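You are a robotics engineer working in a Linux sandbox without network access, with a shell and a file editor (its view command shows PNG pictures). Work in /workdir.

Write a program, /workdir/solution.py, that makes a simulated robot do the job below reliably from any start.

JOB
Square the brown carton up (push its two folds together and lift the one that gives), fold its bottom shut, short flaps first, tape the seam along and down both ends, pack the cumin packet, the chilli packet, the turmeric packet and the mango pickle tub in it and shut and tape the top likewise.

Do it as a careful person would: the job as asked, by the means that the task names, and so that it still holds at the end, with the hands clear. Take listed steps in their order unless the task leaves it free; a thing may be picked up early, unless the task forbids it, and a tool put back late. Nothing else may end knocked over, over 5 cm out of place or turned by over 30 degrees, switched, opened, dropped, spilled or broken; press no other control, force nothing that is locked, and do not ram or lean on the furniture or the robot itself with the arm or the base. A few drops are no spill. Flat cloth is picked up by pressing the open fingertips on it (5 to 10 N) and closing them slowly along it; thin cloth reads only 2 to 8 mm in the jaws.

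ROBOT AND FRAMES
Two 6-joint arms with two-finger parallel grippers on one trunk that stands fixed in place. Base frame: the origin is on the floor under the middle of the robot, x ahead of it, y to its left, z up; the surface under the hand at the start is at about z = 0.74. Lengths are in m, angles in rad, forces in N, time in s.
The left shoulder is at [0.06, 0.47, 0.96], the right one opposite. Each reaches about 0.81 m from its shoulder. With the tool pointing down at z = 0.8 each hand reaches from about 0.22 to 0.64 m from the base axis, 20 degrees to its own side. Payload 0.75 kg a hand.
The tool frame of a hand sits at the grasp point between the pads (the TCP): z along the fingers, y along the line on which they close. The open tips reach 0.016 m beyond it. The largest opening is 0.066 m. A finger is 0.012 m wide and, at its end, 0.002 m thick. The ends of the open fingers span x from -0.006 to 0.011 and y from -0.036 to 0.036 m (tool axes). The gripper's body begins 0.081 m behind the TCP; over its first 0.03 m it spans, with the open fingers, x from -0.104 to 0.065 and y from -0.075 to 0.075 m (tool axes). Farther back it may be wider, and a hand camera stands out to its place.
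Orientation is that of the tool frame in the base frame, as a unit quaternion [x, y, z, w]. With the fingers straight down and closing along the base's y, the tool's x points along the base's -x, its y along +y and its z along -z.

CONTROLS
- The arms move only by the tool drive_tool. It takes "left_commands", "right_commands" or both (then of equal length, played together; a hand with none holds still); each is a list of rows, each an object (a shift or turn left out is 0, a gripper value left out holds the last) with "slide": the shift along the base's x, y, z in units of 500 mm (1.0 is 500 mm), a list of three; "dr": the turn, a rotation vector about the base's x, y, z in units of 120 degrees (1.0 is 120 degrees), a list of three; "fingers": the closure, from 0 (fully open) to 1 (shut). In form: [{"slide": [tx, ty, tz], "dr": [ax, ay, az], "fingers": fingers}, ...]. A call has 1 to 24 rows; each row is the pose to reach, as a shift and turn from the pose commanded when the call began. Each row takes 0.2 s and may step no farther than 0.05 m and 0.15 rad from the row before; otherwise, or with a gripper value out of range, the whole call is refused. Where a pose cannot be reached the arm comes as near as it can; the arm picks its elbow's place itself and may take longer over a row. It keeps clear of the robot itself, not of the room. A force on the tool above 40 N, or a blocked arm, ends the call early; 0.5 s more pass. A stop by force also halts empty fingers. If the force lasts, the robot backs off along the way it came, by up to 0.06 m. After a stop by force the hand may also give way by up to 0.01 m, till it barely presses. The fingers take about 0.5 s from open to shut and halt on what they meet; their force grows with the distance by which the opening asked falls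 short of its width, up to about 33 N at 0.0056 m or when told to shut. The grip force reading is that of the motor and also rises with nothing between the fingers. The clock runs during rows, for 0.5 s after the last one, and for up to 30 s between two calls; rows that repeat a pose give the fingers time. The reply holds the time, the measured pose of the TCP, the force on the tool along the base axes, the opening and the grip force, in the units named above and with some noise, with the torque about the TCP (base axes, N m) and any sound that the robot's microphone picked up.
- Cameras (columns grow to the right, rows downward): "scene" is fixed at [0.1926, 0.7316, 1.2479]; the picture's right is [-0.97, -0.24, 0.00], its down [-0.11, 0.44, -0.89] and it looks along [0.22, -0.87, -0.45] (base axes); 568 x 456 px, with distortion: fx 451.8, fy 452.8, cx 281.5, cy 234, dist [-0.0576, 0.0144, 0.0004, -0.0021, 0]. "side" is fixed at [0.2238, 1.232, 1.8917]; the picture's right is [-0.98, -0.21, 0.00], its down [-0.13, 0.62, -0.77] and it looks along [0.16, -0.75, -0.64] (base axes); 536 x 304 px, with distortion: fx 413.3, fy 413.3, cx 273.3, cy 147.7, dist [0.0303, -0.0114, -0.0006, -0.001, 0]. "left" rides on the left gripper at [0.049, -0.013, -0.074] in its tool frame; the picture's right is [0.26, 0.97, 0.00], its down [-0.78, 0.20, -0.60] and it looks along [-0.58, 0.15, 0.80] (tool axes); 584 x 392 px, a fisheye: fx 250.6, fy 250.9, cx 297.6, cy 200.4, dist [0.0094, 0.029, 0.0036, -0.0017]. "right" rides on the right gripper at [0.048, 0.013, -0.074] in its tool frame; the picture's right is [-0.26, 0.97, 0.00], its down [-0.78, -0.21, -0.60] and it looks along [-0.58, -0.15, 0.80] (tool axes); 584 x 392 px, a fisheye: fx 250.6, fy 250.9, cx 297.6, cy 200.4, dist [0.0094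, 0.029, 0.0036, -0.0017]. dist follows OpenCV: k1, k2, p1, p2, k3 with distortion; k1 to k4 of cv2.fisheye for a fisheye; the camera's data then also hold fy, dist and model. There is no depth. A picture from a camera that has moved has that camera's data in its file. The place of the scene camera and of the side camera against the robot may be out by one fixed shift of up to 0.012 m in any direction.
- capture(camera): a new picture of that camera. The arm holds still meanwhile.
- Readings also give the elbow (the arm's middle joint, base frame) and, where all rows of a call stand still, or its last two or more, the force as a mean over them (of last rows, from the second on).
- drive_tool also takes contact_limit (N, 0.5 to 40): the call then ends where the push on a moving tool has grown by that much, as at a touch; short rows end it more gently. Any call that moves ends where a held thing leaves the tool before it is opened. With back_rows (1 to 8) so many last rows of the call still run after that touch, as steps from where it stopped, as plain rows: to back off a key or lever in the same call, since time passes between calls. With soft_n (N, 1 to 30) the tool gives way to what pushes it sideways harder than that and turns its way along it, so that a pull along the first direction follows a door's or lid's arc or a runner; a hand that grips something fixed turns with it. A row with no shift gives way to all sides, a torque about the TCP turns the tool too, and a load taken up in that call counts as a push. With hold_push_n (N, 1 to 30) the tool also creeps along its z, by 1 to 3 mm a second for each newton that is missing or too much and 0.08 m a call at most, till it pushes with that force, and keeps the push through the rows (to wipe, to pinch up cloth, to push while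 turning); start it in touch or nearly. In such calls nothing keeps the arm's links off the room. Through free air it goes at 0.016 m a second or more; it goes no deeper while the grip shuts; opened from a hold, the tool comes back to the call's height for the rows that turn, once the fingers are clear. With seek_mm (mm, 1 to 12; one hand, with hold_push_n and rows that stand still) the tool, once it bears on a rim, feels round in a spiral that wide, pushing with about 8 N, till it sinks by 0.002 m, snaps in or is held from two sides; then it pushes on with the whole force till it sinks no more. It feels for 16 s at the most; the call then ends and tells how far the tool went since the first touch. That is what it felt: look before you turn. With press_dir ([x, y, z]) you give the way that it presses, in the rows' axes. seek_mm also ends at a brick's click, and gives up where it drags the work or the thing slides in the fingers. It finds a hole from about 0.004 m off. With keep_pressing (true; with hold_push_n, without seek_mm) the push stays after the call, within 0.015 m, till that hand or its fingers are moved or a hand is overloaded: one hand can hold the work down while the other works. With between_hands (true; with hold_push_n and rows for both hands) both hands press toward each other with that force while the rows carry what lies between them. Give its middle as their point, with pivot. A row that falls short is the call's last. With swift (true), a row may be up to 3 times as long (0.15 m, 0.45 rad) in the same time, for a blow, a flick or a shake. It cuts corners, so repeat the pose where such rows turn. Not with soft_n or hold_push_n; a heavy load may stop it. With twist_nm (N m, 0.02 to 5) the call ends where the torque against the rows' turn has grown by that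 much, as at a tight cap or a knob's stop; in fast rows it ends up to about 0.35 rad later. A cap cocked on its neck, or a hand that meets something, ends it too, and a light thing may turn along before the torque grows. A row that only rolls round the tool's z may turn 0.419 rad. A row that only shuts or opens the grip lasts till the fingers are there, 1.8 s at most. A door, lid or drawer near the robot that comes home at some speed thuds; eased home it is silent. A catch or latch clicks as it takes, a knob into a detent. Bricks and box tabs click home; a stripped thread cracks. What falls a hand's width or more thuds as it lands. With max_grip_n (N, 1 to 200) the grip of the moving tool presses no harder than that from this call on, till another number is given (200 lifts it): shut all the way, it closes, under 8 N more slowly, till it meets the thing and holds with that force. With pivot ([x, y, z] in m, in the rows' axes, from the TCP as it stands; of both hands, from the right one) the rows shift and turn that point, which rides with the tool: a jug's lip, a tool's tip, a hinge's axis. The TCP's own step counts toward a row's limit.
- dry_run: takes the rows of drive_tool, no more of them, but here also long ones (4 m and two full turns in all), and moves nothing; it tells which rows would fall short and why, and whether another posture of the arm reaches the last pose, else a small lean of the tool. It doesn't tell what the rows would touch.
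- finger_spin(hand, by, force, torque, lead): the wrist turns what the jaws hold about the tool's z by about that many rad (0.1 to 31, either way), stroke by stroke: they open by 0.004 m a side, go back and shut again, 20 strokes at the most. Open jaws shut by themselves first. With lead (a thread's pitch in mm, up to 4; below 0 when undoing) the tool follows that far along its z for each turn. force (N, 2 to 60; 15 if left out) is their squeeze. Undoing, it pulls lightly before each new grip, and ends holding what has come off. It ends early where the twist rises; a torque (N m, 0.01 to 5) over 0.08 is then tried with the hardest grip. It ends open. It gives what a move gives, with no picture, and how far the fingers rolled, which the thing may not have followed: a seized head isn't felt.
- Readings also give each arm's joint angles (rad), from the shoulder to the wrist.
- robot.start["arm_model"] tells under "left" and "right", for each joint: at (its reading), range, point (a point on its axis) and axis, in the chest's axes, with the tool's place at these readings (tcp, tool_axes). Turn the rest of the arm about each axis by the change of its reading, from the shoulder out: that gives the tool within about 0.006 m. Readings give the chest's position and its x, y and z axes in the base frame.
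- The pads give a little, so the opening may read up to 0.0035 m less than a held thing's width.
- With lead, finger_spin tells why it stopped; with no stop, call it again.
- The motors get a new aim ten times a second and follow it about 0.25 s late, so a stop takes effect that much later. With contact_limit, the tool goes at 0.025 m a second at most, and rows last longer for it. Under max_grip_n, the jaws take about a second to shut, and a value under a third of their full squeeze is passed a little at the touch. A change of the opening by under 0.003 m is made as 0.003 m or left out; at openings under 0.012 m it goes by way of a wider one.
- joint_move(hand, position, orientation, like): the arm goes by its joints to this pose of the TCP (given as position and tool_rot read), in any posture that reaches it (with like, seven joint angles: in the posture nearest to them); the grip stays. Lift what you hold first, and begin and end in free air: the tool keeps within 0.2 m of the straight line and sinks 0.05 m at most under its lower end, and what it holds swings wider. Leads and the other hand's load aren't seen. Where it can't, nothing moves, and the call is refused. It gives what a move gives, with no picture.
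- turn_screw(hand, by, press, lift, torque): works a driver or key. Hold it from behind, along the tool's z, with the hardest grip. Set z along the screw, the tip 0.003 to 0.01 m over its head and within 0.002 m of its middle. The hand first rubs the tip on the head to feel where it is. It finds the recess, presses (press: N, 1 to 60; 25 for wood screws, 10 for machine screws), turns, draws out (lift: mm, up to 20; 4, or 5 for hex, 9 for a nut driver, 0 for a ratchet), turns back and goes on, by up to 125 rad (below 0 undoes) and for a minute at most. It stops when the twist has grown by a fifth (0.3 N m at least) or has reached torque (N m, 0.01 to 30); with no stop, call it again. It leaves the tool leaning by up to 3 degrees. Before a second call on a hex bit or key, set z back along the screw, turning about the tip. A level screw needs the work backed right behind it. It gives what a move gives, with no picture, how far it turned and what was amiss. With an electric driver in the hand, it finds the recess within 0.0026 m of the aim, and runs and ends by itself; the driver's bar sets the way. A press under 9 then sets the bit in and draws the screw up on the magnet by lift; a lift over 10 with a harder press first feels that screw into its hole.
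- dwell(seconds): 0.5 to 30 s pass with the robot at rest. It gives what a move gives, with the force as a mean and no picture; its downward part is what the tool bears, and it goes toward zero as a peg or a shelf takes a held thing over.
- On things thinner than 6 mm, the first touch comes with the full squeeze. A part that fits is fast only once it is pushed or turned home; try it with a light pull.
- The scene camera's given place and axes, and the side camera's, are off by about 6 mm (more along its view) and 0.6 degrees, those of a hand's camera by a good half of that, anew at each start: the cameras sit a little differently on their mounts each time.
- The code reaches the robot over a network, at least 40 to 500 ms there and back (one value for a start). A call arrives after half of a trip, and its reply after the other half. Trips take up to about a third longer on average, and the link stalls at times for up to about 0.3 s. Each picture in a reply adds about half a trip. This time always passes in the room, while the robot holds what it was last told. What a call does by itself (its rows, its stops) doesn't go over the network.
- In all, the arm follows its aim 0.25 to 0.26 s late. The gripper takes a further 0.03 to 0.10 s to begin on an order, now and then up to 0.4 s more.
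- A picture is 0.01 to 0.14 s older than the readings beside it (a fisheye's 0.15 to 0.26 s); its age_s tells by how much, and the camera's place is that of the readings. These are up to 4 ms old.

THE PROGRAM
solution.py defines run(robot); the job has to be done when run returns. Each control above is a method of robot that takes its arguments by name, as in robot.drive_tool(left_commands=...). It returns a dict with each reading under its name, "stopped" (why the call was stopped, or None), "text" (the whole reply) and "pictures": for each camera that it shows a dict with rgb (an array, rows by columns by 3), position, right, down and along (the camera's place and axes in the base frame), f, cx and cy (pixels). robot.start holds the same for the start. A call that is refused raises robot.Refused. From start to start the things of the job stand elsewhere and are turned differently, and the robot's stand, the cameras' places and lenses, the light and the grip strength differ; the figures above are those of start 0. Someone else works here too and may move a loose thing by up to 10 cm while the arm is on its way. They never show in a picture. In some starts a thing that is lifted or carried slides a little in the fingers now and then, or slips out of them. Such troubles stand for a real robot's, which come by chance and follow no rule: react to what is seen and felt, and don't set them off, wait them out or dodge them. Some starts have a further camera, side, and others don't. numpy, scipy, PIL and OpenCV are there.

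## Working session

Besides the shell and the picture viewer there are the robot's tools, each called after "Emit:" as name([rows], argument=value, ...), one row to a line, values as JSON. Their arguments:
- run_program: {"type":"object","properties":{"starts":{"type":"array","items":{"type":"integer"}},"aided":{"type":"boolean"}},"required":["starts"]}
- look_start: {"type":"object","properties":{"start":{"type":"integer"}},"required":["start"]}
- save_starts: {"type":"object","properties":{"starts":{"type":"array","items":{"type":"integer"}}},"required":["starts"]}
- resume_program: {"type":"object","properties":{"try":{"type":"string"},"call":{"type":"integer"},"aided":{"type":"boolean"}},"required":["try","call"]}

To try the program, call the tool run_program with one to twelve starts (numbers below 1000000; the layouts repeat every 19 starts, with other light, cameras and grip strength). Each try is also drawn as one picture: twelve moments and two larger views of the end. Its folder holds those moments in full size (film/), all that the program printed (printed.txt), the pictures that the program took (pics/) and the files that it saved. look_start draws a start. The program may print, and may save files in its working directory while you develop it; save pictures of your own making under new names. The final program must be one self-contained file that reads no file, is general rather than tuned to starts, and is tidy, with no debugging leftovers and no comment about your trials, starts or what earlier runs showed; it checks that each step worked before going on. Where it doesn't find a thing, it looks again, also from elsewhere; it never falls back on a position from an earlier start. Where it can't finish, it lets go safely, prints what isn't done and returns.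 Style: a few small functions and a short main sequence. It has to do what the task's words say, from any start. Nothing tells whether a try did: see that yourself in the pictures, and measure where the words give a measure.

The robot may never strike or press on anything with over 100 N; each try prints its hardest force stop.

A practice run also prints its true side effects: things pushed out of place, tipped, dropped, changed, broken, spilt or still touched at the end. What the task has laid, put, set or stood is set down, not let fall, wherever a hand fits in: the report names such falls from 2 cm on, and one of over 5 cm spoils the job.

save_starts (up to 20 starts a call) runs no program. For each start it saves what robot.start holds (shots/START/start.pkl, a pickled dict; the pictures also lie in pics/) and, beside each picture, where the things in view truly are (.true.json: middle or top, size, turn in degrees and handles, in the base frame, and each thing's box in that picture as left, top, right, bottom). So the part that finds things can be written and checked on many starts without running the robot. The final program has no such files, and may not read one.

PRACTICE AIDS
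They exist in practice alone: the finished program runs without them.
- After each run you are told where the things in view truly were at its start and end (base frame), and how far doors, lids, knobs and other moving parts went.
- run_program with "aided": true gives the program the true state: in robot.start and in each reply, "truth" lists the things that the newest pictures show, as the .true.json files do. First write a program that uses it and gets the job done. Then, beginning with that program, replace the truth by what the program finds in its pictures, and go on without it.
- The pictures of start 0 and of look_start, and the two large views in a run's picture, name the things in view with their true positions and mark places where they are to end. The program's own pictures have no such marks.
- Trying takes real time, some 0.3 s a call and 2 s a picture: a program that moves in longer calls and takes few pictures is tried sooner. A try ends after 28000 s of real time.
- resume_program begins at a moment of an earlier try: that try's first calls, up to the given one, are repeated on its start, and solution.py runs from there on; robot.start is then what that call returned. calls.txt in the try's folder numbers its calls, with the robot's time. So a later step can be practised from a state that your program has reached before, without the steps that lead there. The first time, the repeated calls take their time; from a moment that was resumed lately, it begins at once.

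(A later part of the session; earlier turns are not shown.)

Emit:
run_program(starts=[231,232,234,240,244,246,228,230,236,238,241,245], aided=true)

```text
start 231: the program ran to its end; ended at 1287 s after 674 calls; force stops 0; side effects: none; picture: runs/066_start231/film.png
truly, at the start (base frame, m): brown carton middle [0.395, 0.065, 0.742], turned -116.0 degrees; cumin packet middle [0.609, 0.125, 0.758], turned -64.0 degrees; brown carton inside top [0.354, 0.084, 0.818], turned -116.0 degrees; chilli packet middle [0.612, 0.04, 0.758], turned -90.0 degrees; turmeric packet middle [0.612, -0.037, 0.758], turned -84.0 degrees; mango pickle tub middle [0.64, -0.129, 0.774], turned 52.0 degrees; brown carton back wall middle [0.329, -0.07, 0.751], turned to 178.0 degrees (shut 90.0, open 0.0); brown carton right wall middle [0.316, -0.097, 0.744], turned to 2.0 degrees (shut 90.0, open 0.0); brown carton back top flap middle [0.409, -0.109, 0.751], turned to 0.0 degrees (shut 90.0, open 0.0); brown carton right top flap middle [0.393, -0.134, 0.744], turned to -0.0 degrees (shut 90.0, open 0.0); brown carton back bottom flap middle [0.249, -0.031, 0.751], turned to 0.0 degrees (shut 90.0, open 0.0); brown carton right bottom flap middle [0.24, -0.06, 0.744], turned to -0.0 degrees (shut 90.0, open 0.0); brown carton left bottom flap middle [0.331, 0.129, 0.748], turned to 0.0 degrees (shut 90.0, open 0.0); brown carton front bottom flap middle [0.315, 0.104, 0.742], turned to 0.0 degrees (shut 90.0, open 0.0); blue tape gun middle [0.421, -0.26, 0.769], turned 4.0 degrees; brown carton left wall middle [0.408, 0.092, 0.748], turned to 2.0 degrees (shut 90.0, open 0.0)
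truly, at the end (base frame, m): brown carton middle [0.367, -0.06, 0.792], turned 158.0 degrees; cumin packet middle [0.431, -0.032, 0.765], turned 155.0 degrees; brown carton inside top [0.395, 0.012, 0.748], turned 158.0 degrees; chilli packet middle [0.308, 0.012, 0.765], turned 159.0 degrees; turmeric packet middle [0.373, -0.009, 0.763], turned 157.0 degrees; mango pickle tub middle [0.406, 0.057, 0.777], turned 88.0 degrees; blue tape gun middle [0.423, -0.262, 0.769], turned 5.0 degrees; brown carton right top flap middle [0.33, 0.039, 0.839], turned to 90.0 degrees (shut 90.0, open 0.0); brown carton back top flap middle [0.405, 0.049, 0.843], turned to 90.3 degrees (shut 90.0, open 0.0); brown carton front top flap middle [0.381, -0.024, 0.843], turned to 90.3 degrees (shut 90.0, open 0.0); brown carton right wall middle [0.294, 0.053, 0.792], turned to 88.0 degrees (shut 90.0, open 0.0); brown carton back wall middle [0.42, 0.085, 0.792], turned to 92.0 degrees (shut 90.0, open 0.0); brown carton left top flap middle [0.456, -0.014, 0.839], turned to 90.0 degrees (shut 90.0, open 0.0); brown carton right bottom flap middle [0.33, 0.039, 0.745], turned to 89.7 degrees (shut 90.0, open 0.0); brown carton back bottom flap middle [0.405, 0.049, 0.742], turned to 90.0 degrees (shut 90.0, open 0.0); duster middle [0.483, -0.534, 0.76], its own corners [[0.441, -0.571, 0.744], [0.398, -0.513, 0.756], [0.572, -0.51, 0.744], [0.546, -0.57, 0.745]], 24% lying open
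truly, parts that move: brown carton back wall turns from 90 (shut) to 0 (open) degrees: 178 at the start, 45 to 178 on the way, 92 at the end; brown carton right wall turns from 90 (shut) to 0 (open) degrees: 2 at the start, 2 to 135 on the way, 88 at the end; brown carton back top flap turns from 90 (shut) to 0 (open) degrees: 0 at the start, -2.9 to 90.3 on the way, 90.3 at the end; brown carton right top flap turns from 90 (shut) to 0 (open) degrees: -0 at the start, -0.6 to 129.3 on the way, 90 at the end; brown carton back bottom flap turns from 90 (shut) to 0 (open) degrees: 0 at the start, -0.9 to 90.3 on the way, 90 at the end; brown carton right bottom flap turns from 90 (shut) to 0 (open) degrees: -0 at the start, -0 to 132.6 on the way, 89.7 at the end; brown carton left bottom flap turns from 90 (shut) to 0 (open) degrees: 0 at the start, 0 to 132.5 on the way, 89.7 at the end; brown carton front bottom flap turns from 90 (shut) to 0 (open) degrees: 0 at the start, -1 to 90.3 on the way, 90 at the end
pack the cumin packet: the cumin packet is not where it was

start 232: the program ran to its end; ended at 865 s after 465 calls; force stops 0; side effects: none; picture: runs/066_start232/film.png
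truly, at the start (base frame, m): brown carton middle [0.324, 0.039, 0.742], turned -80.0 degrees; cumin packet middle [0.566, 0.15, 0.758], turned -139.0 degrees; brown carton inside top [0.28, 0.032, 0.818], turned -80.0 degrees; chilli packet middle [0.566, 0.027, 0.758], turned -84.0 degrees; turmeric packet middle [0.535, -0.048, 0.758], turned -87.0 degrees; mango pickle tub middle [0.61, -0.126, 0.774], turned 177.0 degrees; brown carton back wall middle [0.349, -0.108, 0.751], turned to 178.0 degrees (shut 90.0, open 0.0); brown carton back bottom flap middle [0.262, -0.123, 0.751], turned to 0.0 degrees (shut 90.0, open 0.0); brown carton back top flap middle [0.437, -0.093, 0.751], turned to 0.0 degrees (shut 90.0, open 0.0); brown carton left wall middle [0.319, 0.069, 0.748], turned to 2.0 degrees (shut 90.0, open 0.0); brown carton front bottom flap middle [0.236, 0.024, 0.742], turned to 0.0 degrees (shut 90.0, open 0.0); brown carton left bottom flap middle [0.235, 0.055, 0.748], turned to 0.0 degrees (shut 90.0, open 0.0); brown carton front top flap middle [0.411, 0.055, 0.742], turned to 0.0 degrees (shut 90.0, open 0.0); brown carton left top flap middle [0.402, 0.084, 0.748], turned to 0.0 degrees (shut 90.0, open 0.0); blue tape gun middle [0.454, -0.262, 0.769], turned -3.0 degrees
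truly, at the end (base frame, m): brown carton middle [0.35, -0.062, 0.792], turned 157.0 degrees; cumin packet middle [0.436, -0.048, 0.765], turned 151.0 degrees; brown carton inside top [0.38, 0.008, 0.748], turned 157.0 degrees; chilli packet middle [0.312, 0.003, 0.765], turned 159.0 degrees; turmeric packet middle [0.373, -0.019, 0.763], turned 152.0 degrees; mango pickle tub middle [0.391, 0.052, 0.777], turned -148.0 degrees; blue tape gun middle [0.454, -0.264, 0.769], turned -4.0 degrees; brown carton right top flap middle [0.315, 0.037, 0.839], turned to 90.0 degrees (shut 90.0, open 0.0); brown carton back top flap middle [0.391, 0.046, 0.843], turned to 90.3 degrees (shut 90.0, open 0.0); brown carton front top flap middle [0.365, -0.027, 0.843], turned to 90.3 degrees (shut 90.0, open 0.0); brown carton back wall middle [0.406, 0.081, 0.792], turned to 91.9 degrees (shut 90.0, open 0.0); brown carton right wall middle [0.28, 0.051, 0.792], turned to 88.1 degrees (shut 90.0, open 0.0); brown carton left top flap middle [0.441, -0.018, 0.839], turned to 90.0 degrees (shut 90.0, open 0.0); duster middle [0.433, -0.534, 0.76], its own corners [[0.391, -0.571, 0.744], [0.348, -0.513, 0.756], [0.522, -0.51, 0.744], [0.496, -0.57, 0.745]], 24% lying open; brown carton back bottom flap middle [0.391, 0.046, 0.742], turned to 90.0 degrees (shut 90.0, open 0.0); brown carton left wall middle [0.476, -0.032, 0.792], turned to 88.1 degrees (shut 90.0, open 0.0)
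truly, parts that move: brown carton back wall turns from 90 (shut) to 0 (open) degrees: 178 at the start, 45 to 178 on the way, 91.9 at the end; brown carton back bottom flap turns from 90 (shut) to 0 (open) degrees: 0 at the start, -1.4 to 90.3 on the way, 90 at the end; brown carton back top flap turns from 90 (shut) to 0 (open) degrees: 0 at the start, -1.4 to 90.3 on the way, 90.3 at the end; brown carton left wall turns from 90 (shut) to 0 (open) degrees: 2 at the start, 2 to 135 on the way, 88.1 at the end; brown carton front bottom flap turns from 90 (shut) to 0 (open) degrees: 0 at the start, -1.6 to 90.3 on the way, 90 at the end; brown carton left bottom flap turns from 90 (shut) to 0 (open) degrees: 0 at the start, 0 to 132.1 on the way, 89.7 at the end; brown carton front top flap turns from 90 (shut) to 0 (open) degrees: 0 at the start, -1.8 to 90.3 on the way, 90.3 at the end; brown carton left top flap turns from 90 (shut) to 0 (open) degrees: 0 at the start, 0 to 130 on the way, 90 at the end

start 234: the program ran to its end; ended at 937 s after 464 calls; force stops 0; side effects: none; picture: runs/066_start234/film.png
truly, at the start (base frame, m): brown carton middle [0.382, 0.168, 0.742], turned -86.0 degrees; cumin packet middle [0.656, 0.211, 0.758], turned -87.0 degrees; brown carton inside top [0.337, 0.165, 0.818], turned -86.0 degrees; chilli packet middle [0.622, 0.136, 0.758], turned -97.0 degrees; turmeric packet middle [0.589, 0.006, 0.758], turned -173.0 degrees; mango pickle tub middle [0.582, 0.294, 0.774], turned 81.0 degrees; brown carton back wall middle [0.392, 0.019, 0.751], turned to 178.0 degrees (shut 90.0, open 0.0); brown carton back bottom flap middle [0.303, 0.013, 0.751], turned to 0.0 degrees (shut 90.0,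 open 0.0); brown carton back top flap middle [0.48, 0.024, 0.751], turned to 0.0 degrees (shut 90.0, open 0.0); brown carton front bottom flap middle [0.293, 0.162, 0.742], turned to 0.0 degrees (shut 90.0, open 0.0); blue tape gun middle [0.464, -0.166, 0.769], turned 3.0 degrees; brown carton left wall middle [0.38, 0.198, 0.748], turned to 2.0 degrees (shut 90.0, open 0.0); brown carton left bottom flap middle [0.295, 0.192, 0.748], turned to 0.0 degrees (shut 90.0, open 0.0); brown carton front top flap middle [0.47, 0.174, 0.742], turned to 0.0 degrees (shut 90.0, open 0.0); brown carton left top flap middle [0.464, 0.204, 0.748], turned to 0.0 degrees (shut 90.0, open 0.0)
truly, at the end (base frame, m): brown carton middle [0.36, -0.017, 0.792], turned 158.0 degrees; cumin packet middle [0.442, 0.001, 0.765], turned 149.0 degrees; brown carton inside top [0.389, 0.054, 0.748], turned 158.0 degrees; chilli packet middle [0.318, 0.052, 0.765], turned 170.0 degrees; turmeric packet middle [0.379, 0.023, 0.761], turned 159.0 degrees; mango pickle tub middle [0.408, 0.097, 0.777], turned 166.0 degrees; brown carton right top flap middle [0.324, 0.08, 0.839], turned to 90.0 degrees (shut 90.0, open 0.0); brown carton back top flap middle [0.402, 0.09, 0.843], turned to 90.3 degrees (shut 90.0, open 0.0); brown carton right wall middle [0.289, 0.094, 0.792], turned to 89.2 degrees (shut 90.0, open 0.0); brown carton back wall middle [0.416, 0.126, 0.792], turned to 90.8 degrees (shut 90.0, open 0.0); brown carton front top flap middle [0.374, 0.018, 0.843], turned to 90.3 degrees (shut 90.0, open 0.0); duster middle [0.483, -0.434, 0.76], its own corners [[0.441, -0.471, 0.744], [0.397, -0.414, 0.756], [0.572, -0.411, 0.744], [0.546, -0.47, 0.745]], 24% lying open; blue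 tape gun middle [0.47, -0.166, 0.769], turned 6.0 degrees; brown carton left top flap middle [0.451, 0.028, 0.839], turned to 90.0 degrees (shut 90.0, open 0.0); brown carton back bottom flap middle [0.402, 0.09, 0.742], turned to 90.0 degrees (shut 90.0, open 0.0); brown carton front bottom flap middle [0.374, 0.018, 0.742], turned to 90.0 degrees (shut 90.0, open 0.0)
truly, parts that move: brown carton back wall turns from 90 (shut) to 0 (open) degrees: 178 at the start, 45 to 178 on the way, 90.8 at the end; brown carton back bottom flap turns from 90 (shut) to 0 (open) degrees: 0 at the start, -1 to 90.3 on the way, 90 at the end; brown carton back top flap turns from 90 (shut) to 0 (open) degrees: 0 at the start, -1.3 to 90.3 on the way, 90.3 at the end; brown carton front bottom flap turns from 90 (shut) to 0 (open) degrees: 0 at the start, -1.4 to 90.3 on the way, 90 at the end; brown carton left wall turns from 90 (shut) to 0 (open) degrees: 2 at the start, 2 to 135 on the way, 89.2 at the end; brown carton left bottom flap turns from 90 (shut) to 0 (open) degrees: 0 at the start, 0 to 132.2 on the way, 89.7 at the end; brown carton front top flap turns from 90 (shut) to 0 (open) degrees: 0 at the start, -2.6 to 90.3 on the way, 90.3 at the end; brown carton left top flap turns from 90 (shut) to 0 (open) degrees: 0 at the start, -1.5 to 131.7 on the way, 90 at the end

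start 240: the program ran to its end; ended at 1138 s after 593 calls; force stops 0; side effects: none; picture: runs/066_start240/film.png
truly, at the start (base frame, m): brown carton middle [0.405, 0.071, 0.742], turned -85.0 degrees; cumin packet middle [0.631, 0.127, 0.758], turned 127.0 degrees; brown carton inside top [0.36, 0.067, 0.818], turned -85.0 degrees; chilli packet middle [0.585, 0.037, 0.758], turned -89.0 degrees; turmeric packet middle [0.624, -0.052, 0.758], turned -122.0 degrees; mango pickle tub middle [0.59, -0.147, 0.774], turned -133.0 degrees; brown carton back bottom flap middle [0.328, -0.086, 0.751], turned to 0.0 degrees (shut 90.0, open 0.0); brown carton right bottom flap middle [0.335, -0.116, 0.744], turned to -0.0 degrees (shut 90.0, open 0.0); brown carton back wall middle [0.417, -0.079, 0.751], turned to 178.0 degrees (shut 90.0, open 0.0); brown carton left wall middle [0.402, 0.101, 0.748], turned to 2.0 degrees (shut 90.0, open 0.0); brown carton right wall middle [0.42, -0.109, 0.744], turned to 2.0 degrees (shut 90.0, open 0.0); brown carton left bottom flap middle [0.318, 0.094, 0.748], turned to 0.0 degrees (shut 90.0, open 0.0); brown carton left top flap middle [0.487, 0.108, 0.748], turned to 0.0 degrees (shut 90.0, open 0.0); brown carton front bottom flap middle [0.316, 0.063, 0.742], turned to 0.0 degrees (shut 90.0, open 0.0); blue tape gun middle [0.423, -0.269, 0.769], turned -2.0 degrees; brown carton back top flap middle [0.506, -0.071, 0.751], turned to 0.0 degrees (shut 90.0, open 0.0)
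truly, at the end (base frame, m): brown carton middle [0.364, -0.06, 0.792], turned 158.0 degrees; cumin packet middle [0.43, -0.035, 0.765], turned -21.0 degrees; brown carton inside top [0.393, 0.011, 0.748], turned 158.0 degrees; chilli packet middle [0.305, 0.012, 0.765], turned 160.0 degrees; turmeric packet middle [0.371, -0.014, 0.763], turned 158.0 degrees; mango pickle tub middle [0.408, 0.057, 0.777], turned -95.0 degrees; blue tape gun middle [0.423, -0.272, 0.769], turned -3.0 degrees; brown carton right top flap middle [0.327, 0.038, 0.839], turned to 90.0 degrees (shut 90.0, open 0.0); brown carton back top flap middle [0.403, 0.048, 0.843], turned to 90.3 degrees (shut 90.0, open 0.0); brown carton front top flap middle [0.379, -0.025, 0.843], turned to 90.3 degrees (shut 90.0, open 0.0); brown carton right wall middle [0.291, 0.051, 0.792], turned to 88.2 degrees (shut 90.0, open 0.0); brown carton back wall middle [0.417, 0.084, 0.792], turned to 91.8 degrees (shut 90.0, open 0.0); brown carton left top flap middle [0.454, -0.015, 0.839], turned to 90.0 degrees (shut 90.0, open 0.0); brown carton right bottom flap middle [0.327, 0.038, 0.745], turned to 89.7 degrees (shut 90.0, open 0.0); brown carton back bottom flap middle [0.403, 0.048, 0.742], turned to 90.0 degrees (shut 90.0, open 0.0); duster middle [0.483, -0.534, 0.76], its own corners [[0.441, -0.571, 0.744], [0.398, -0.513, 0.756], [0.572, -0.51, 0.744], [0.546, -0.57, 0.745]], 24% lying open
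truly, parts that move: brown carton back bottom flap turns from 90 (shut) to 0 (open) degrees: 0 at the start, -0.8 to 90.3 on the way, 90 at the end; brown carton right bottom flap turns from 90 (shut) to 0 (open) degrees: -0 at the start, -0 to 130.6 on the way, 89.7 at the end; brown carton back wall turns from 90 (shut) to 0 (open) degrees: 178 at the start, 45 to 178 on the way, 91.8 at the end; brown carton left wall turns from 90 (shut) to 0 (open) degrees: 2 at the start, 2 to 135 on the way, 88.2 at the end; brown carton right wall turns from 90 (shut) to 0 (open) degrees: 2 at the start, 2 to 135 on the way, 88.2 at the end; brown carton left bottom flap turns from 90 (shut) to 0 (open) degrees: 0 at the start, 0 to 131.6 on the way, 89.7 at the end; brown carton left top flap turns from 90 (shut) to 0 (open) degrees: 0 at the start, 0 to 130.6 on the way, 90 at the end; brown carton front bottom flap turns from 90 (shut) to 0 (open) degrees: 0 at the start, -0.9 to 90.3 on the way, 90 at the end

start 244: the program ran to its end; ended at 912 s after 520 calls; force stops 0; side effects: none; picture: runs/066_start244/film.png
truly, at the start (base frame, m): brown carton middle [0.39, 0.09, 0.742], turned -90.0 degrees; cumin packet middle [0.644, 0.117, 0.758], turned 78.0 degrees; brown carton inside top [0.345, 0.09, 0.818], turned -90.0 degrees; chilli packet middle [0.585, 0.037, 0.758], turned -89.0 degrees; turmeric packet middle [0.606, -0.037, 0.758], turned 98.0 degrees; mango pickle tub middle [0.651, -0.18, 0.774], turned 16.0 degrees; mister bottle middle [0.34, -0.788, 0.81], turned -90.0 degrees; mister pump middle [0.359, -0.935, 0.817], turned -90.0 degrees; brown carton left bottom flap middle [0.304, 0.12, 0.748], turned to 0.0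 degrees (shut 90.0, open 0.0); brown carton left wall middle [0.389, 0.12, 0.748], turned to 2.0 degrees (shut 90.0, open 0.0); brown carton front bottom flap middle [0.301, 0.09, 0.742], turned to 0.0 degrees (shut 90.0, open 0.0); mister board middle [0.325, -0.85, 0.786], turned -90.0 degrees; brown carton left top flap middle [0.474, 0.121, 0.748], turned to 0.0 degrees (shut 90.0, open 0.0); duster middle [0.483, -0.534, 0.76], its own corners [[0.441, -0.571, 0.744], [0.397, -0.514, 0.756], [0.572, -0.511, 0.744], [0.546, -0.57, 0.745]], 24% lying open; brown carton front top flap middle [0.478, 0.091, 0.742], turned to 0.0 degrees (shut 90.0, open 0.0); brown carton back bottom flap middle [0.302, -0.06, 0.751], turned to 0.0 degrees (shut 90.0, open 0.0)
truly, at the end (base frame, m): brown carton middle [0.362, -0.063, 0.792], turned 158.0 degrees; cumin packet middle [0.422, -0.033, 0.765], turned -18.0 degrees; brown carton inside top [0.391, 0.008, 0.748], turned 158.0 degrees; chilli packet middle [0.306, 0.016, 0.765], turned 159.0 degrees; turmeric packet middle [0.366, -0.016, 0.764], turned -23.0 degrees; mango pickle tub middle [0.401, 0.05, 0.777], turned 56.0 degrees; blue tape gun middle [0.435, -0.251, 0.769], turned -13.0 degrees; brown carton right top flap middle [0.326, 0.036, 0.839], turned to 90.0 degrees (shut 90.0, open 0.0); brown carton back top flap middle [0.401, 0.046, 0.843], turned to 90.3 degrees (shut 90.0, open 0.0); brown carton front top flap middle [0.377, -0.027, 0.843], turned to 90.3 degrees (shut 90.0, open 0.0); brown carton back wall middle [0.416, 0.081, 0.792], turned to 92.0 degrees (shut 90.0, open 0.0); brown carton right wall middle [0.29, 0.05, 0.792], turned to 88.0 degrees (shut 90.0, open 0.0); brown carton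 left top flap middle [0.452, -0.018, 0.839], turned to 90.0 degrees (shut 90.0, open 0.0); brown carton back bottom flap middle [0.401, 0.046, 0.742], turned to 90.0 degrees (shut 90.0, open 0.0); duster middle [0.483, -0.534, 0.76], its own corners [[0.441, -0.571, 0.744], [0.397, -0.514, 0.756], [0.572, -0.511, 0.744], [0.546, -0.57, 0.745]], 24% lying open; brown carton left wall middle [0.488, -0.031, 0.792], turned to 88.0 degrees (shut 90.0, open 0.0)
truly, parts that move: brown carton left bottom flap turns from 90 (shut) to 0 (open) degrees: 0 at the start, 0 to 132.9 on the way, 89.7 at the end; brown carton left wall turns from 90 (shut) to 0 (open) degrees: 2 at the start, 2 to 135 on the way, 88 at the end; brown carton front bottom flap turns from 90 (shut) to 0 (open) degrees: 0 at the start, -1 to 90.3 on the way, 90 at the end; brown carton left top flap turns from 90 (shut) to 0 (open) degrees: 0 at the start, 0 to 131.1 on the way, 90 at the end; brown carton front top flap turns from 90 (shut) to 0 (open) degrees: 0 at the start, -1.7 to 90.3 on the way, 90.3 at the end; brown carton back bottom flap turns from 90 (shut) to 0 (open) degrees: 0 at the start, -1.3 to 90.3 on the way, 90 at the end; brown carton back wall turns from 90 (shut) to 0 (open) degrees: 178 at the start, 45 to 178 on the way, 92 at the end; brown carton right wall turns from 90 (shut) to 0 (open) degrees: 2 at the start, 2 to 97.2 on the way, 88 at the end

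start 246: the program ran to its end; ended at 987 s after 498 calls; force stops 0; side effects: none; picture: runs/066_start246/film.png
truly, at the start (base frame, m): brown carton middle [0.385, 0.02, 0.742], turned -90.0 degrees; cumin packet middle [0.578, 0.107, 0.758], turned -21.0 degrees; brown carton inside top [0.34, 0.02, 0.818], turned -90.0 degrees; chilli packet middle [0.585, -0.013, 0.758], turned -89.0 degrees; turmeric packet middle [0.555, -0.17, 0.758], turned -172.0 degrees; mango pickle tub middle [0.634, -0.178, 0.774], turned -35.0 degrees; brown carton left bottom flap middle [0.3, 0.05, 0.748], turned to 0.0 degrees (shut 90.0, open 0.0); brown carton left wall middle [0.385, 0.05, 0.748], turned to 2.0 degrees (shut 90.0, open 0.0); brown carton front bottom flap middle [0.296, 0.02, 0.742], turned to 0.0 degrees (shut 90.0, open 0.0); brown carton left top flap middle [0.47, 0.05, 0.748], turned to 0.0 degrees (shut 90.0, open 0.0); brown carton back bottom flap middle [0.296, -0.13, 0.751], turned to 0.0 degrees (shut 90.0, open 0.0); brown carton front top flap middle [0.474, 0.02, 0.742], turned to 0.0 degrees (shut 90.0, open 0.0); brown carton right bottom flap middle [0.3, -0.16, 0.744], turned to -0.0 degrees (shut 90.0, open 0.0); brown carton back wall middle [0.385, -0.13, 0.751], turned to 178.0 degrees (shut 90.0, open 0.0); brown carton right wall middle [0.385, -0.16, 0.744], turned to 2.0 degrees (shut 90.0, open 0.0); blue tape gun middle [0.419, -0.317, 0.769], turned 0.0 degrees
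truly, at the end (base frame, m): brown carton middle [0.36, -0.061, 0.792], turned 156.0 degrees; cumin packet middle [0.453, -0.049, 0.765], turned -23.0 degrees; brown carton inside top [0.391, 0.01, 0.748], turned 156.0 degrees; chilli packet middle [0.332, 0.002, 0.765], turned 158.0 degrees; turmeric packet middle [0.393, -0.025, 0.764], turned -24.0 degrees; mango pickle tub middle [0.403, 0.048, 0.777], turned 1.0 degrees; blue tape gun middle [0.416, -0.321, 0.769], turned -1.0 degrees; brown carton right top flap middle [0.327, 0.038, 0.839], turned to 90.0 degrees (shut 90.0, open 0.0); brown carton back top flap middle [0.404, 0.046, 0.843], turned to 90.3 degrees (shut 90.0, open 0.0); brown carton front top flap middle [0.376, -0.026, 0.843], turned to 90.3 degrees (shut 90.0, open 0.0); brown carton right wall middle [0.292, 0.053, 0.792], turned to 89.0 degrees (shut 90.0, open 0.0); brown carton back wall middle [0.42, 0.081, 0.792], turned to 91.0 degrees (shut 90.0, open 0.0); brown carton left top flap middle [0.453, -0.018, 0.839], turned to 90.0 degrees (shut 90.0, open 0.0); brown carton right bottom flap middle [0.327, 0.038, 0.745], turned to 89.7 degrees (shut 90.0, open 0.0); brown carton back bottom flap middle [0.404, 0.046, 0.742], turned to 90.0 degrees (shut 90.0, open 0.0); brown carton front bottom flap middle [0.376, -0.026, 0.742], turned to 90.0 degrees (shut 90.0, open 0.0)
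truly, parts that move: brown carton left bottom flap turns from 90 (shut) to 0 (open) degrees: 0 at the start, 0 to 130.3 on the way, 89.7 at the end; brown carton left wall turns from 90 (shut) to 0 (open) degrees: 2 at the start, 2 to 135 on the way, 89 at the end; brown carton front bottom flap turns from 90 (shut) to 0 (open) degrees: 0 at the start, -0.9 to 90.3 on the way, 90 at the end; brown carton left top flap turns from 90 (shut) to 0 (open) degrees: 0 at the start, 0 to 126.9 on the way, 90 at the end; brown carton back bottom flap turns from 90 (shut) to 0 (open) degrees: 0 at the start, -0.4 to 90.3 on the way, 90 at the end; brown carton front top flap turns from 90 (shut) to 0 (open) degrees: 0 at the start, -1.7 to 90.3 on the way, 90.3 at the end; brown carton right bottom flap turns from 90 (shut) to 0 (open) degrees: -0 at the start, -0 to 129.7 on the way, 89.7 at the end; brown carton back wall turns from 90 (shut) to 0 (open) degrees: 178 at the start, 45 to 178 on the way, 91 at the end
fold the first long flap: stopped in row 6 (right hand): the arm was blocked; the commanded pose is now the measured one

start 228: the program ran to its end; ended at 739 s after 325 calls; force stops 0; side effects: none; picture: runs/066_start228/film.png
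truly, at the start (base frame, m): brown carton middle [0.335, 0.06, 0.742], turned -80.0 degrees; cumin packet middle [0.507, 0.165, 0.758], turned 101.0 degrees; brown carton inside top [0.292, 0.052, 0.818], turned -80.0 degrees; chilli packet middle [0.576, 0.049, 0.758], turned -79.0 degrees; turmeric packet middle [0.563, -0.057, 0.758], turned -89.0 degrees; mango pickle tub middle [0.591, -0.137, 0.774], turned -7.0 degrees; brown carton left top flap middle [0.414, 0.104, 0.748], turned to 0.0 degrees (shut 90.0, open 0.0); brown carton left wall middle [0.33, 0.09, 0.748], turned to 2.0 degrees (shut 90.0, open 0.0); brown carton front top flap middle [0.423, 0.075, 0.742], turned to 0.0 degrees (shut 90.0, open 0.0); brown carton left bottom flap middle [0.247, 0.075, 0.748], turned to 0.0 degrees (shut 90.0, open 0.0); brown carton front bottom flap middle [0.248, 0.045, 0.742], turned to 0.0 degrees (shut 90.0, open 0.0); brown carton back bottom flap middle [0.274, -0.103, 0.751], turned to 0.0 degrees (shut 90.0, open 0.0); brown carton back top flap middle [0.449, -0.072, 0.751], turned to 0.0 degrees (shut 90.0, open 0.0); brown carton back wall middle [0.361, -0.088, 0.751], turned to 178.0 degrees (shut 90.0, open 0.0); brown carton right bottom flap middle [0.283, -0.132, 0.744], turned to -0.0 degrees (shut 90.0, open 0.0); brown carton right wall middle [0.367, -0.118, 0.744], turned to 2.0 degrees (shut 90.0, open 0.0)
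truly, at the end (base frame, m): brown carton middle [0.351, 0.088, 0.866], turned 161.0 degrees; cumin packet middle [0.518, 0.164, 0.758], turned 102.0 degrees; brown carton inside top [0.326, 0.016, 0.911], turned 161.0 degrees; chilli packet middle [0.576, 0.049, 0.758], turned -79.0 degrees; turmeric packet middle [0.563, -0.057, 0.758], turned -89.0 degrees; mango pickle tub middle [0.591, -0.137, 0.774], turned -7.0 degrees; brown carton right bottom flap middle [0.259, 0.037, 0.913], turned to 90.0 degrees (shut 90.0, open 0.0); brown carton back bottom flap middle [0.31, -0.02, 0.917], turned to 90.2 degrees (shut 90.0, open 0.0); brown carton front bottom flap middle [0.338, 0.052, 0.917], turned to 90.3 degrees (shut 90.0, open 0.0); brown carton back wall middle [0.298, -0.056, 0.866], turned to 91.5 degrees (shut 90.0, open 0.0); brown carton right wall middle [0.223, 0.05, 0.866], turned to 88.5 degrees (shut 90.0, open 0.0); brown carton left bottom flap middle [0.389, -0.005, 0.913], turned to 90.0 degrees (shut 90.0, open 0.0); brown carton left wall middle [0.425, -0.018, 0.866], turned to 88.5 degrees (shut 90.0, open 0.0); brown carton right top flap middle [0.223, 0.051, 0.782], turned to 0.0 degrees (shut 90.0, open 0.0); brown carton back top flap middle [0.298, -0.055, 0.778], turned to 1.1 degrees (shut 90.0, open 0.0); brown carton front top flap middle [0.35, 0.087, 0.778], turned to 1.5 degrees (shut 90.0, open 0.0)
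truly, parts that move: brown carton left top flap turns from 90 (shut) to 0 (open) degrees: 0 at the start, 0 to 0 on the way, 0 at the end; brown carton left wall turns from 90 (shut) to 0 (open) degrees: 2 at the start, 2 to 135 on the way, 88.5 at the end; brown carton front top flap turns from 90 (shut) to 0 (open) degrees: 0 at the start, -2.4 to 2.3 on the way, 1.5 at the end; brown carton left bottom flap turns from 90 (shut) to 0 (open) degrees: 0 at the start, 0 to 132.8 on the way, 90 at the end; brown carton front bottom flap turns from 90 (shut) to 0 (open) degrees: 0 at the start, -1 to 90.3 on the way, 90.3 at the end; brown carton back bottom flap turns from 90 (shut) to 0 (open) degrees: 0 at the start, -1.1 to 90.3 on the way, 90.2 at the end; brown carton back top flap turns from 90 (shut) to 0 (open) degrees: 0 at the start, -0.6 to 3.7 on the way, 1.1 at the end; brown carton back wall turns from 90 (shut) to 0 (open) degrees: 178 at the start, 45 to 178 on the way, 91.5 at the end
tape the seam: the tape did not take
Failed('could not tape the seam')

start 230: the program ran to its end; ended at 1116 s after 589 calls; force stops 0; side effects: none; picture: runs/066_start230/film.png
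truly, at the start (base frame, m): brown carton middle [0.385, 0.12, 0.742], turned -90.0 degrees; cumin packet middle [0.584, 0.186, 0.758], turned 34.0 degrees; brown carton inside top [0.34, 0.12, 0.818], turned -90.0 degrees; chilli packet middle [0.585, 0.087, 0.758], turned -89.0 degrees; turmeric packet middle [0.568, 0.004, 0.758], turned -170.0 degrees; mango pickle tub middle [0.563, -0.098, 0.774], turned 163.0 degrees; brown carton left wall middle [0.385, 0.15, 0.748], turned to 2.0 degrees (shut 90.0, open 0.0); brown carton left bottom flap middle [0.3, 0.15, 0.748], turned to 0.0 degrees (shut 90.0, open 0.0); brown carton left top flap middle [0.47, 0.15, 0.748], turned to 0.0 degrees (shut 90.0, open 0.0); brown carton back wall middle [0.385, -0.03, 0.751], turned to 178.0 degrees (shut 90.0, open 0.0); brown carton back bottom flap middle [0.296, -0.03, 0.751], turned to 0.0 degrees (shut 90.0, open 0.0); brown carton right wall middle [0.385, -0.06, 0.744], turned to 2.0 degrees (shut 90.0, open 0.0); brown carton front bottom flap middle [0.296, 0.12, 0.742], turned to 0.0 degrees (shut 90.0, open 0.0); brown carton right bottom flap middle [0.3, -0.06, 0.744], turned to -0.0 degrees (shut 90.0, open 0.0); brown carton front top flap middle [0.474, 0.12, 0.742], turned to 0.0 degrees (shut 90.0, open 0.0); brown carton back top flap middle [0.474, -0.03, 0.751], turned to 0.0 degrees (shut 90.0, open 0.0)
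truly, at the end (base frame, m): brown carton middle [0.366, -0.067, 0.792], turned 155.0 degrees; cumin packet middle [0.448, -0.053, 0.765], turned -33.0 degrees; brown carton inside top [0.399, 0.002, 0.748], turned 155.0 degrees; chilli packet middle [0.327, 0.002, 0.765], turned 161.0 degrees; turmeric packet middle [0.385, -0.027, 0.761], turned 156.0 degrees; mango pickle tub middle [0.417, 0.045, 0.777], turned -87.0 degrees; blue tape gun middle [0.422, -0.22, 0.769], turned 0.0 degrees; brown carton right top flap middle [0.335, 0.033, 0.839], turned to 90.0 degrees (shut 90.0, open 0.0); brown carton back top flap middle [0.411, 0.039, 0.843], turned to 90.3 degrees (shut 90.0, open 0.0); brown carton front top flap middle [0.382, -0.033, 0.843], turned to 90.3 degrees (shut 90.0, open 0.0); brown carton right wall middle [0.3, 0.048, 0.792], turned to 88.5 degrees (shut 90.0, open 0.0); brown carton back wall middle [0.427, 0.074, 0.792], turned to 91.5 degrees (shut 90.0, open 0.0); brown carton left top flap middle [0.459, -0.026, 0.839], turned to 90.0 degrees (shut 90.0, open 0.0); duster middle [0.483, -0.484, 0.76], its own corners [[0.441, -0.521, 0.744], [0.397, -0.464, 0.756], [0.572, -0.461, 0.744], [0.546, -0.52, 0.745]], 24% lying open; brown carton right bottom flap middle [0.335, 0.033, 0.745], turned to 89.7 degrees (shut 90.0, open 0.0); brown carton left wall middle [0.494, -0.041, 0.792], turned to 88.5 degrees (shut 90.0, open 0.0)
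truly, parts that move: brown carton left wall turns from 90 (shut) to 0 (open) degrees: 2 at the start, 2 to 135 on the way, 88.5 at the end; brown carton left bottom flap turns from 90 (shut) to 0 (open) degrees: 0 at the start, 0 to 130.7 on the way, 89.7 at the end; brown carton left top flap turns from 90 (shut) to 0 (open) degrees: 0 at the start, 0 to 131.4 on the way, 90 at the end; brown carton back wall turns from 90 (shut) to 0 (open) degrees: 178 at the start, 45 to 178 on the way, 91.5 at the end; brown carton back bottom flap turns from 90 (shut) to 0 (open) degrees: 0 at the start, -0.9 to 90.3 on the way, 90 at the end; brown carton right wall turns from 90 (shut) to 0 (open) degrees: 2 at the start, 2 to 135 on the way, 88.5 at the end; brown carton front bottom flap turns from 90 (shut) to 0 (open) degrees: 0 at the start, -0.3 to 90.3 on the way, 90 at the end; brown carton right bottom flap turns from 90 (shut) to 0 (open) degrees: -0 at the start, -0 to 133.6 on the way, 89.7 at the end
pack the mango pickle tub: the mango pickle tub is not where it was
pack the mango pickle tub: the mango pickle tub does not go down
pack the mango pickle tub: the mango pickle tub does not go down

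start 236: the program ran to its end; ended at 900 s after 478 calls; force stops 0; side effects: none; picture: runs/066_start236/film.png
truly, at the start (base frame, m): cumin packet middle [0.585, 0.07, 0.758], turned -87.0 degrees; brown carton inside top [0.34, 0.02, 0.818], turned -90.0 degrees; chilli packet middle [0.585, -0.013, 0.758], turned -89.0 degrees; turmeric packet middle [0.585, -0.097, 0.758], turned -93.0 degrees; mango pickle tub middle [0.654, -0.184, 0.774], turned 30.0 degrees; brown carton left wall middle [0.385, 0.05, 0.748], turned to 2.0 degrees (shut 90.0, open 0.0); brown carton left top flap middle [0.47, 0.05, 0.748], turned to 0.0 degrees (shut 90.0, open 0.0); brown carton left bottom flap middle [0.3, 0.05, 0.748], turned to 0.0 degrees (shut 90.0, open 0.0); brown carton front top flap middle [0.474, 0.02, 0.742], turned to 0.0 degrees (shut 90.0, open 0.0); brown carton front bottom flap middle [0.296, 0.02, 0.742], turned to 0.0 degrees (shut 90.0, open 0.0); brown carton back bottom flap middle [0.296, -0.13, 0.751], turned to 0.0 degrees (shut 90.0, open 0.0); brown carton back wall middle [0.385, -0.13, 0.751], turned to 178.0 degrees (shut 90.0, open 0.0); brown carton back top flap middle [0.474, -0.13, 0.751], turned to 0.0 degrees (shut 90.0, open 0.0); blue tape gun middle [0.419, -0.317, 0.769], turned 0.0 degrees
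truly, at the end (base frame, m): brown carton middle [0.364, -0.06, 0.792], turned 157.0 degrees; brown carton inside top [0.394, 0.011, 0.748], turned 157.0 degrees; chilli packet middle [0.331, 0.002, 0.765], turned 158.0 degrees; turmeric packet middle [0.398, -0.019, 0.764], turned 151.0 degrees; mango pickle tub middle [0.41, 0.056, 0.777], turned 76.0 degrees; blue tape gun middle [0.415, -0.322, 0.769], turned 0.0 degrees; brown carton right top flap middle [0.329, 0.04, 0.839], turned to 90.0 degrees (shut 90.0, open 0.0); brown carton back top flap middle [0.405, 0.048, 0.843], turned to 90.3 degrees (shut 90.0, open 0.0); brown carton right wall middle [0.293, 0.053, 0.792], turned to 88.2 degrees (shut 90.0, open 0.0); brown carton front top flap middle [0.379, -0.025, 0.843], turned to 90.3 degrees (shut 90.0, open 0.0); brown carton back wall middle [0.419, 0.084, 0.792], turned to 91.8 degrees (shut 90.0, open 0.0); brown carton left top flap middle [0.455, -0.016, 0.839], turned to 90.0 degrees (shut 90.0, open 0.0); brown carton back bottom flap middle [0.405, 0.048, 0.742], turned to 90.0 degrees (shut 90.0, open 0.0); brown carton front bottom flap middle [0.379, -0.025, 0.742], turned to 90.0 degrees (shut 90.0, open 0.0); brown carton left wall middle [0.49, -0.029, 0.792], turned to 88.2 degrees (shut 90.0, open 0.0); brown carton left bottom flap middle [0.455, -0.016, 0.745], turned to 89.7 degrees (shut 90.0, open 0.0)
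truly, parts that move: brown carton left wall turns from 90 (shut) to 0 (open) degrees: 2 at the start, 2 to 135 on the way, 88.2 at the end; brown carton left top flap turns from 90 (shut) to 0 (open) degrees: 0 at the start, 0 to 130.6 on the way, 90 at the end; brown carton left bottom flap turns from 90 (shut) to 0 (open) degrees: 0 at the start, 0 to 131.1 on the way, 89.7 at the end; brown carton front top flap turns from 90 (shut) to 0 (open) degrees: 0 at the start, -2.3 to 90.3 on the way, 90.3 at the end; brown carton front bottom flap turns from 90 (shut) to 0 (open) degrees: 0 at the start, -1.6 to 90.3 on the way, 90 at the end; brown carton back bottom flap turns from 90 (shut) to 0 (open) degrees: 0 at the start, -1 to 90.3 on the way, 90 at the end; brown carton back wall turns from 90 (shut) to 0 (open) degrees: 178 at the start, 45 to 178 on the way, 91.8 at the end; brown carton back top flap turns from 90 (shut) to 0 (open) degrees: 0 at the start, -1.1 to 90.3 on the way, 90.3 at the end

start 238: the program ran to its end; ended at 913 s after 466 calls; force stops 0; side effects: none; picture: runs/066_start238/film.png
truly, at the start (base frame, m): brown carton middle [0.331, 0.037, 0.742], turned -66.0 degrees; cumin packet middle [0.521, 0.132, 0.758], turned 41.0 degrees; brown carton inside top [0.29, 0.019, 0.818], turned -66.0 degrees; chilli packet middle [0.576, 0.023, 0.758], turned -92.0 degrees; turmeric packet middle [0.603, -0.073, 0.758], turned -81.0 degrees; mango pickle tub middle [0.62, -0.196, 0.774], turned -1.0 degrees; brown carton left wall middle [0.319, 0.064, 0.748], turned to 2.0 degrees (shut 90.0, open 0.0); brown carton left top flap middle [0.397, 0.099, 0.748], turned to 0.0 degrees (shut 90.0, open 0.0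); brown carton front top flap middle [0.412, 0.073, 0.742], turned to 0.0 degrees (shut 90.0, open 0.0); brown carton left bottom flap middle [0.241, 0.03, 0.748], turned to 0.0 degrees (shut 90.0, open 0.0); brown carton front bottom flap middle [0.25, 0.001, 0.742], turned to 0.0 degrees (shut 90.0, open 0.0); brown carton back bottom flap middle [0.311, -0.136, 0.751], turned to 0.0 degrees (shut 90.0, open 0.0); brown carton right bottom flap middle [0.327, -0.162, 0.744], turned to -0.0 degrees (shut 90.0, open 0.0); brown carton back wall middle [0.392, -0.1, 0.751], turned to 178.0 degrees (shut 90.0, open 0.0); blue tape gun middle [0.414, -0.259, 0.769], turned -2.0 degrees; brown carton back top flap middle [0.473, -0.064, 0.751], turned to 0.0 degrees (shut 90.0, open 0.0)
truly, at the end (base frame, m): brown carton middle [0.355, -0.056, 0.792], turned 157.0 degrees; cumin packet middle [0.435, -0.039, 0.765], turned -30.0 degrees; brown carton inside top [0.385, 0.015, 0.748], turned 157.0 degrees; chilli packet middle [0.314, 0.013, 0.765], turned 166.0 degrees; turmeric packet middle [0.375, -0.01, 0.761], turned 151.0 degrees; mango pickle tub middle [0.4, 0.061, 0.777], turned 43.0 degrees; blue tape gun middle [0.418, -0.26, 0.769], turned 2.0 degrees; brown carton right top flap middle [0.321, 0.043, 0.839], turned to 90.0 degrees (shut 90.0, open 0.0); brown carton back top flap middle [0.397, 0.051, 0.843], turned to 90.3 degrees (shut 90.0, open 0.0); brown carton right wall middle [0.285, 0.057, 0.792], turned to 88.7 degrees (shut 90.0, open 0.0); brown carton front top flap middle [0.37, -0.021, 0.843], turned to 90.3 degrees (shut 90.0, open 0.0); brown carton back wall middle [0.412, 0.087, 0.792], turned to 91.3 degrees (shut 90.0, open 0.0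); brown carton left top flap middle [0.446, -0.012, 0.839], turned to 90.0 degrees (shut 90.0, open 0.0); brown carton right bottom flap middle [0.321, 0.043, 0.745], turned to 89.7 degrees (shut 90.0, open 0.0); brown carton back bottom flap middle [0.397, 0.051, 0.742], turned to 90.0 degrees (shut 90.0, open 0.0); duster middle [0.483, -0.534, 0.76], its own corners [[0.441, -0.571, 0.744], [0.397, -0.514, 0.756], [0.572, -0.511, 0.744], [0.546, -0.57, 0.745]], 24% lying open
truly, parts that move: brown carton left wall turns from 90 (shut) to 0 (open) degrees: 2 at the start, 2 to 135 on the way, 88.7 at the end; brown carton left top flap turns from 90 (shut) to 0 (open) degrees: 0 at the start, 0 to 129 on the way, 90 at the end; brown carton front top flap turns from 90 (shut) to 0 (open) degrees: 0 at the start, -1.2 to 90.3 on the way, 90.3 at the end; brown carton left bottom flap turns from 90 (shut) to 0 (open) degrees: 0 at the start, 0 to 130.5 on the way, 89.7 at the end; brown carton front bottom flap turns from 90 (shut) to 0 (open) degrees: 0 at the start, -0.8 to 90.3 on the way, 90 at the end; brown carton back bottom flap turns from 90 (shut) to 0 (open) degrees: 0 at the start, -0.3 to 90.3 on the way, 90 at the end; brown carton right bottom flap turns from 90 (shut) to 0 (open) degrees: -0 at the start, -0 to 131.8 on the way, 89.7 at the end; brown carton back wall turns from 90 (shut) to 0 (open) degrees: 178 at the start, 45 to 178 on the way, 91.3 at the end

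start 241: the program ran to its end; ended at 654 s after 327 calls; force stops 0; side effects: none; picture: runs/066_start241/film.png
truly, at the start (base frame, m): brown carton middle [0.385, 0.12, 0.742], turned -90.0 degrees; cumin packet middle [0.608, 0.201, 0.758], turned 178.0 degrees; brown carton inside top [0.34, 0.12, 0.818], turned -90.0 degrees; chilli packet middle [0.585, 0.087, 0.758], turned -89.0 degrees; turmeric packet middle [0.554, -0.008, 0.758], turned -170.0 degrees; mango pickle tub middle [0.586, -0.104, 0.774], turned -104.0 degrees; brown carton back wall middle [0.385, -0.03, 0.751], turned to 178.0 degrees (shut 90.0, open 0.0); brown carton back bottom flap middle [0.296, -0.03, 0.751], turned to 0.0 degrees (shut 90.0, open 0.0); brown carton back top flap middle [0.474, -0.03, 0.751], turned to 0.0 degrees (shut 90.0, open 0.0); blue tape gun middle [0.419, -0.217, 0.769], turned 0.0 degrees; brown carton left wall middle [0.385, 0.15, 0.748], turned to 2.0 degrees (shut 90.0, open 0.0); brown carton front bottom flap middle [0.296, 0.12, 0.742], turned to 0.0 degrees (shut 90.0, open 0.0); brown carton left top flap middle [0.47, 0.15, 0.748], turned to 0.0 degrees (shut 90.0, open 0.0); brown carton left bottom flap middle [0.3, 0.15, 0.748], turned to 0.0 degrees (shut 90.0, open 0.0); brown carton front top flap middle [0.474, 0.12, 0.742], turned to 0.0 degrees (shut 90.0, open 0.0)
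truly, at the end (base frame, m): brown carton middle [0.347, 0.094, 0.866], turned 161.0 degrees; cumin packet middle [0.608, 0.201, 0.758], turned 178.0 degrees; brown carton inside top [0.322, 0.021, 0.911], turned 161.0 degrees; chilli packet middle [0.585, 0.087, 0.758], turned -89.0 degrees; turmeric packet middle [0.554, -0.008, 0.758], turned -170.0 degrees; mango pickle tub middle [0.586, -0.104, 0.774], turned -104.0 degrees; brown carton back bottom flap middle [0.305, -0.014, 0.917], turned to 90.3 degrees (shut 90.0, open 0.0); brown carton right bottom flap middle [0.255, 0.043, 0.913], turned to 90.0 degrees (shut 90.0, open 0.0); brown carton front bottom flap middle [0.335, 0.058, 0.917], turned to 90.3 degrees (shut 90.0, open 0.0); brown carton back wall middle [0.293, -0.05, 0.866], turned to 91.8 degrees (shut 90.0, open 0.0); brown carton left bottom flap middle [0.385, 0.001, 0.913], turned to 90.0 degrees (shut 90.0, open 0.0); brown carton right wall middle [0.219, 0.056, 0.866], turned to 88.2 degrees (shut 90.0, open 0.0); brown carton left wall middle [0.421, -0.012, 0.866], turned to 88.2 degrees (shut 90.0, open 0.0); brown carton back top flap middle [0.293, -0.05, 0.778], turned to -0.6 degrees (shut 90.0, open 0.0); brown carton right top flap middle [0.219, 0.056, 0.782], turned to 0.0 degrees (shut 90.0, open 0.0); brown carton front top flap middle [0.346, 0.093, 0.778], turned to 1.8 degrees (shut 90.0, open 0.0)
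truly, parts that move: brown carton back wall turns from 90 (shut) to 0 (open) degrees: 178 at the start, 45 to 178 on the way, 91.8 at the end; brown carton back bottom flap turns from 90 (shut) to 0 (open) degrees: 0 at the start, -0.6 to 90.3 on the way, 90.3 at the end; brown carton back top flap turns from 90 (shut) to 0 (open) degrees: 0 at the start, -0.6 to 3.3 on the way, -0.6 at the end; brown carton left wall turns from 90 (shut) to 0 (open) degrees: 2 at the start, 2 to 135 on the way, 88.2 at the end; brown carton front bottom flap turns from 90 (shut) to 0 (open) degrees: 0 at the start, -0.7 to 90.3 on the way, 90.3 at the end; brown carton left top flap turns from 90 (shut) to 0 (open) degrees: 0 at the start, 0 to 0 on the way, -0 at the end; brown carton left bottom flap turns from 90 (shut) to 0 (open) degrees: 0 at the start, 0 to 133.4 on the way, 90 at the end; brown carton front top flap turns from 90 (shut) to 0 (open) degrees: 0 at the start, -1.6 to 3.3 on the way, 1.8 at the end
tape the seam: the tape gun was not seen in the hand
Failed('could not tape the seam')

start 245: the program ran to its end; ended at 1357 s after 653 calls; force stops 0; side effects: none; picture: runs/066_start245/film.png
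truly, at the start (base frame, m): brown carton middle [0.385, 0.07, 0.742], turned -90.0 degrees; cumin packet middle [0.606, 0.12, 0.758], turned 168.0 degrees; brown carton inside top [0.34, 0.07, 0.818], turned -90.0 degrees; chilli packet middle [0.585, 0.037, 0.758], turned -89.0 degrees; turmeric packet middle [0.585, -0.047, 0.758], turned -93.0 degrees; mango pickle tub middle [0.641, -0.127, 0.774], turned -22.0 degrees; brown carton back bottom flap middle [0.296, -0.08, 0.751], turned to 0.0 degrees (shut 90.0, open 0.0); brown carton back wall middle [0.385, -0.08, 0.751], turned to 178.0 degrees (shut 90.0, open 0.0); brown carton left wall middle [0.385, 0.1, 0.748], turned to 2.0 degrees (shut 90.0, open 0.0); brown carton left top flap middle [0.47, 0.1, 0.748], turned to 0.0 degrees (shut 90.0, open 0.0); blue tape gun middle [0.419, -0.267, 0.769], turned 0.0 degrees; brown carton left bottom flap middle [0.3, 0.1, 0.748], turned to 0.0 degrees (shut 90.0, open 0.0); brown carton front top flap middle [0.474, 0.07, 0.742], turned to 0.0 degrees (shut 90.0, open 0.0); brown carton back top flap middle [0.474, -0.08, 0.751], turned to 0.0 degrees (shut 90.0, open 0.0); brown carton front bottom flap middle [0.296, 0.07, 0.742], turned to 0.0 degrees (shut 90.0, open 0.0)
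truly, at the end (base frame, m): brown carton middle [0.364, -0.054, 0.792], turned 156.0 degrees; cumin packet middle [0.45, -0.042, 0.765], turned 149.0 degrees; brown carton inside top [0.396, 0.016, 0.748], turned 156.0 degrees; chilli packet middle [0.33, 0.01, 0.765], turned 157.0 degrees; turmeric packet middle [0.388, -0.016, 0.763], turned 156.0 degrees; mango pickle tub middle [0.412, 0.061, 0.777], turned 18.0 degrees; brown carton left top flap middle [0.455, -0.013, 0.839], turned to 90.0 degrees (shut 90.0, open 0.0); brown carton left wall middle [0.49, -0.027, 0.792], turned to 87.7 degrees (shut 90.0, open 0.0); brown carton right wall middle [0.296, 0.061, 0.792], turned to 87.7 degrees (shut 90.0, open 0.0); brown carton right top flap middle [0.331, 0.047, 0.839], turned to 90.0 degrees (shut 90.0, open 0.0); brown carton front top flap middle [0.38, -0.019, 0.843], turned to 90.3 degrees (shut 90.0, open 0.0); brown carton left bottom flap middle [0.455, -0.013, 0.745], turned to 89.7 degrees (shut 90.0, open 0.0); brown carton back top flap middle [0.406, 0.053, 0.843], turned to 90.3 degrees (shut 90.0, open 0.0); brown carton back wall middle [0.422, 0.088, 0.792], turned to 92.3 degrees (shut 90.0, open 0.0); brown carton front bottom flap middle [0.38, -0.019, 0.742], turned to 90.0 degrees (shut 90.0, open 0.0); blue tape gun middle [0.42, -0.273, 0.769], turned 0.0 degrees
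truly, parts that move: brown carton back bottom flap turns from 90 (shut) to 0 (open) degrees: 0 at the start, -0.8 to 90.3 on the way, 90 at the end; brown carton back wall turns from 90 (shut) to 0 (open) degrees: 178 at the start, 45 to 178 on the way, 92.3 at the end; brown carton left wall turns from 90 (shut) to 0 (open) degrees: 2 at the start, 2 to 135 on the way, 87.7 at the end; brown carton left top flap turns from 90 (shut) to 0 (open) degrees: 0 at the start, 0 to 129.8 on the way, 90 at the end; brown carton left bottom flap turns from 90 (shut) to 0 (open) degrees: 0 at the start, 0 to 131.9 on the way, 89.7 at the end; brown carton front top flap turns from 90 (shut) to 0 (open) degrees: 0 at the start, -1.9 to 90.3 on the way, 90.3 at the end; brown carton back top flap turns from 90 (shut) to 0 (open) degrees: 0 at the start, -1 to 90.3 on the way, 90.3 at the end; brown carton front bottom flap turns from 90 (shut) to 0 (open) degrees: 0 at the start, -1 to 90.3 on the way, 90 at the end
tape the seam: the tape gun was not seen in the hand
tape the seam: stopped in row 12 (right hand): the held thing left the tool; the commanded pose is now the measured one
Failed('could not tape the seam')
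```

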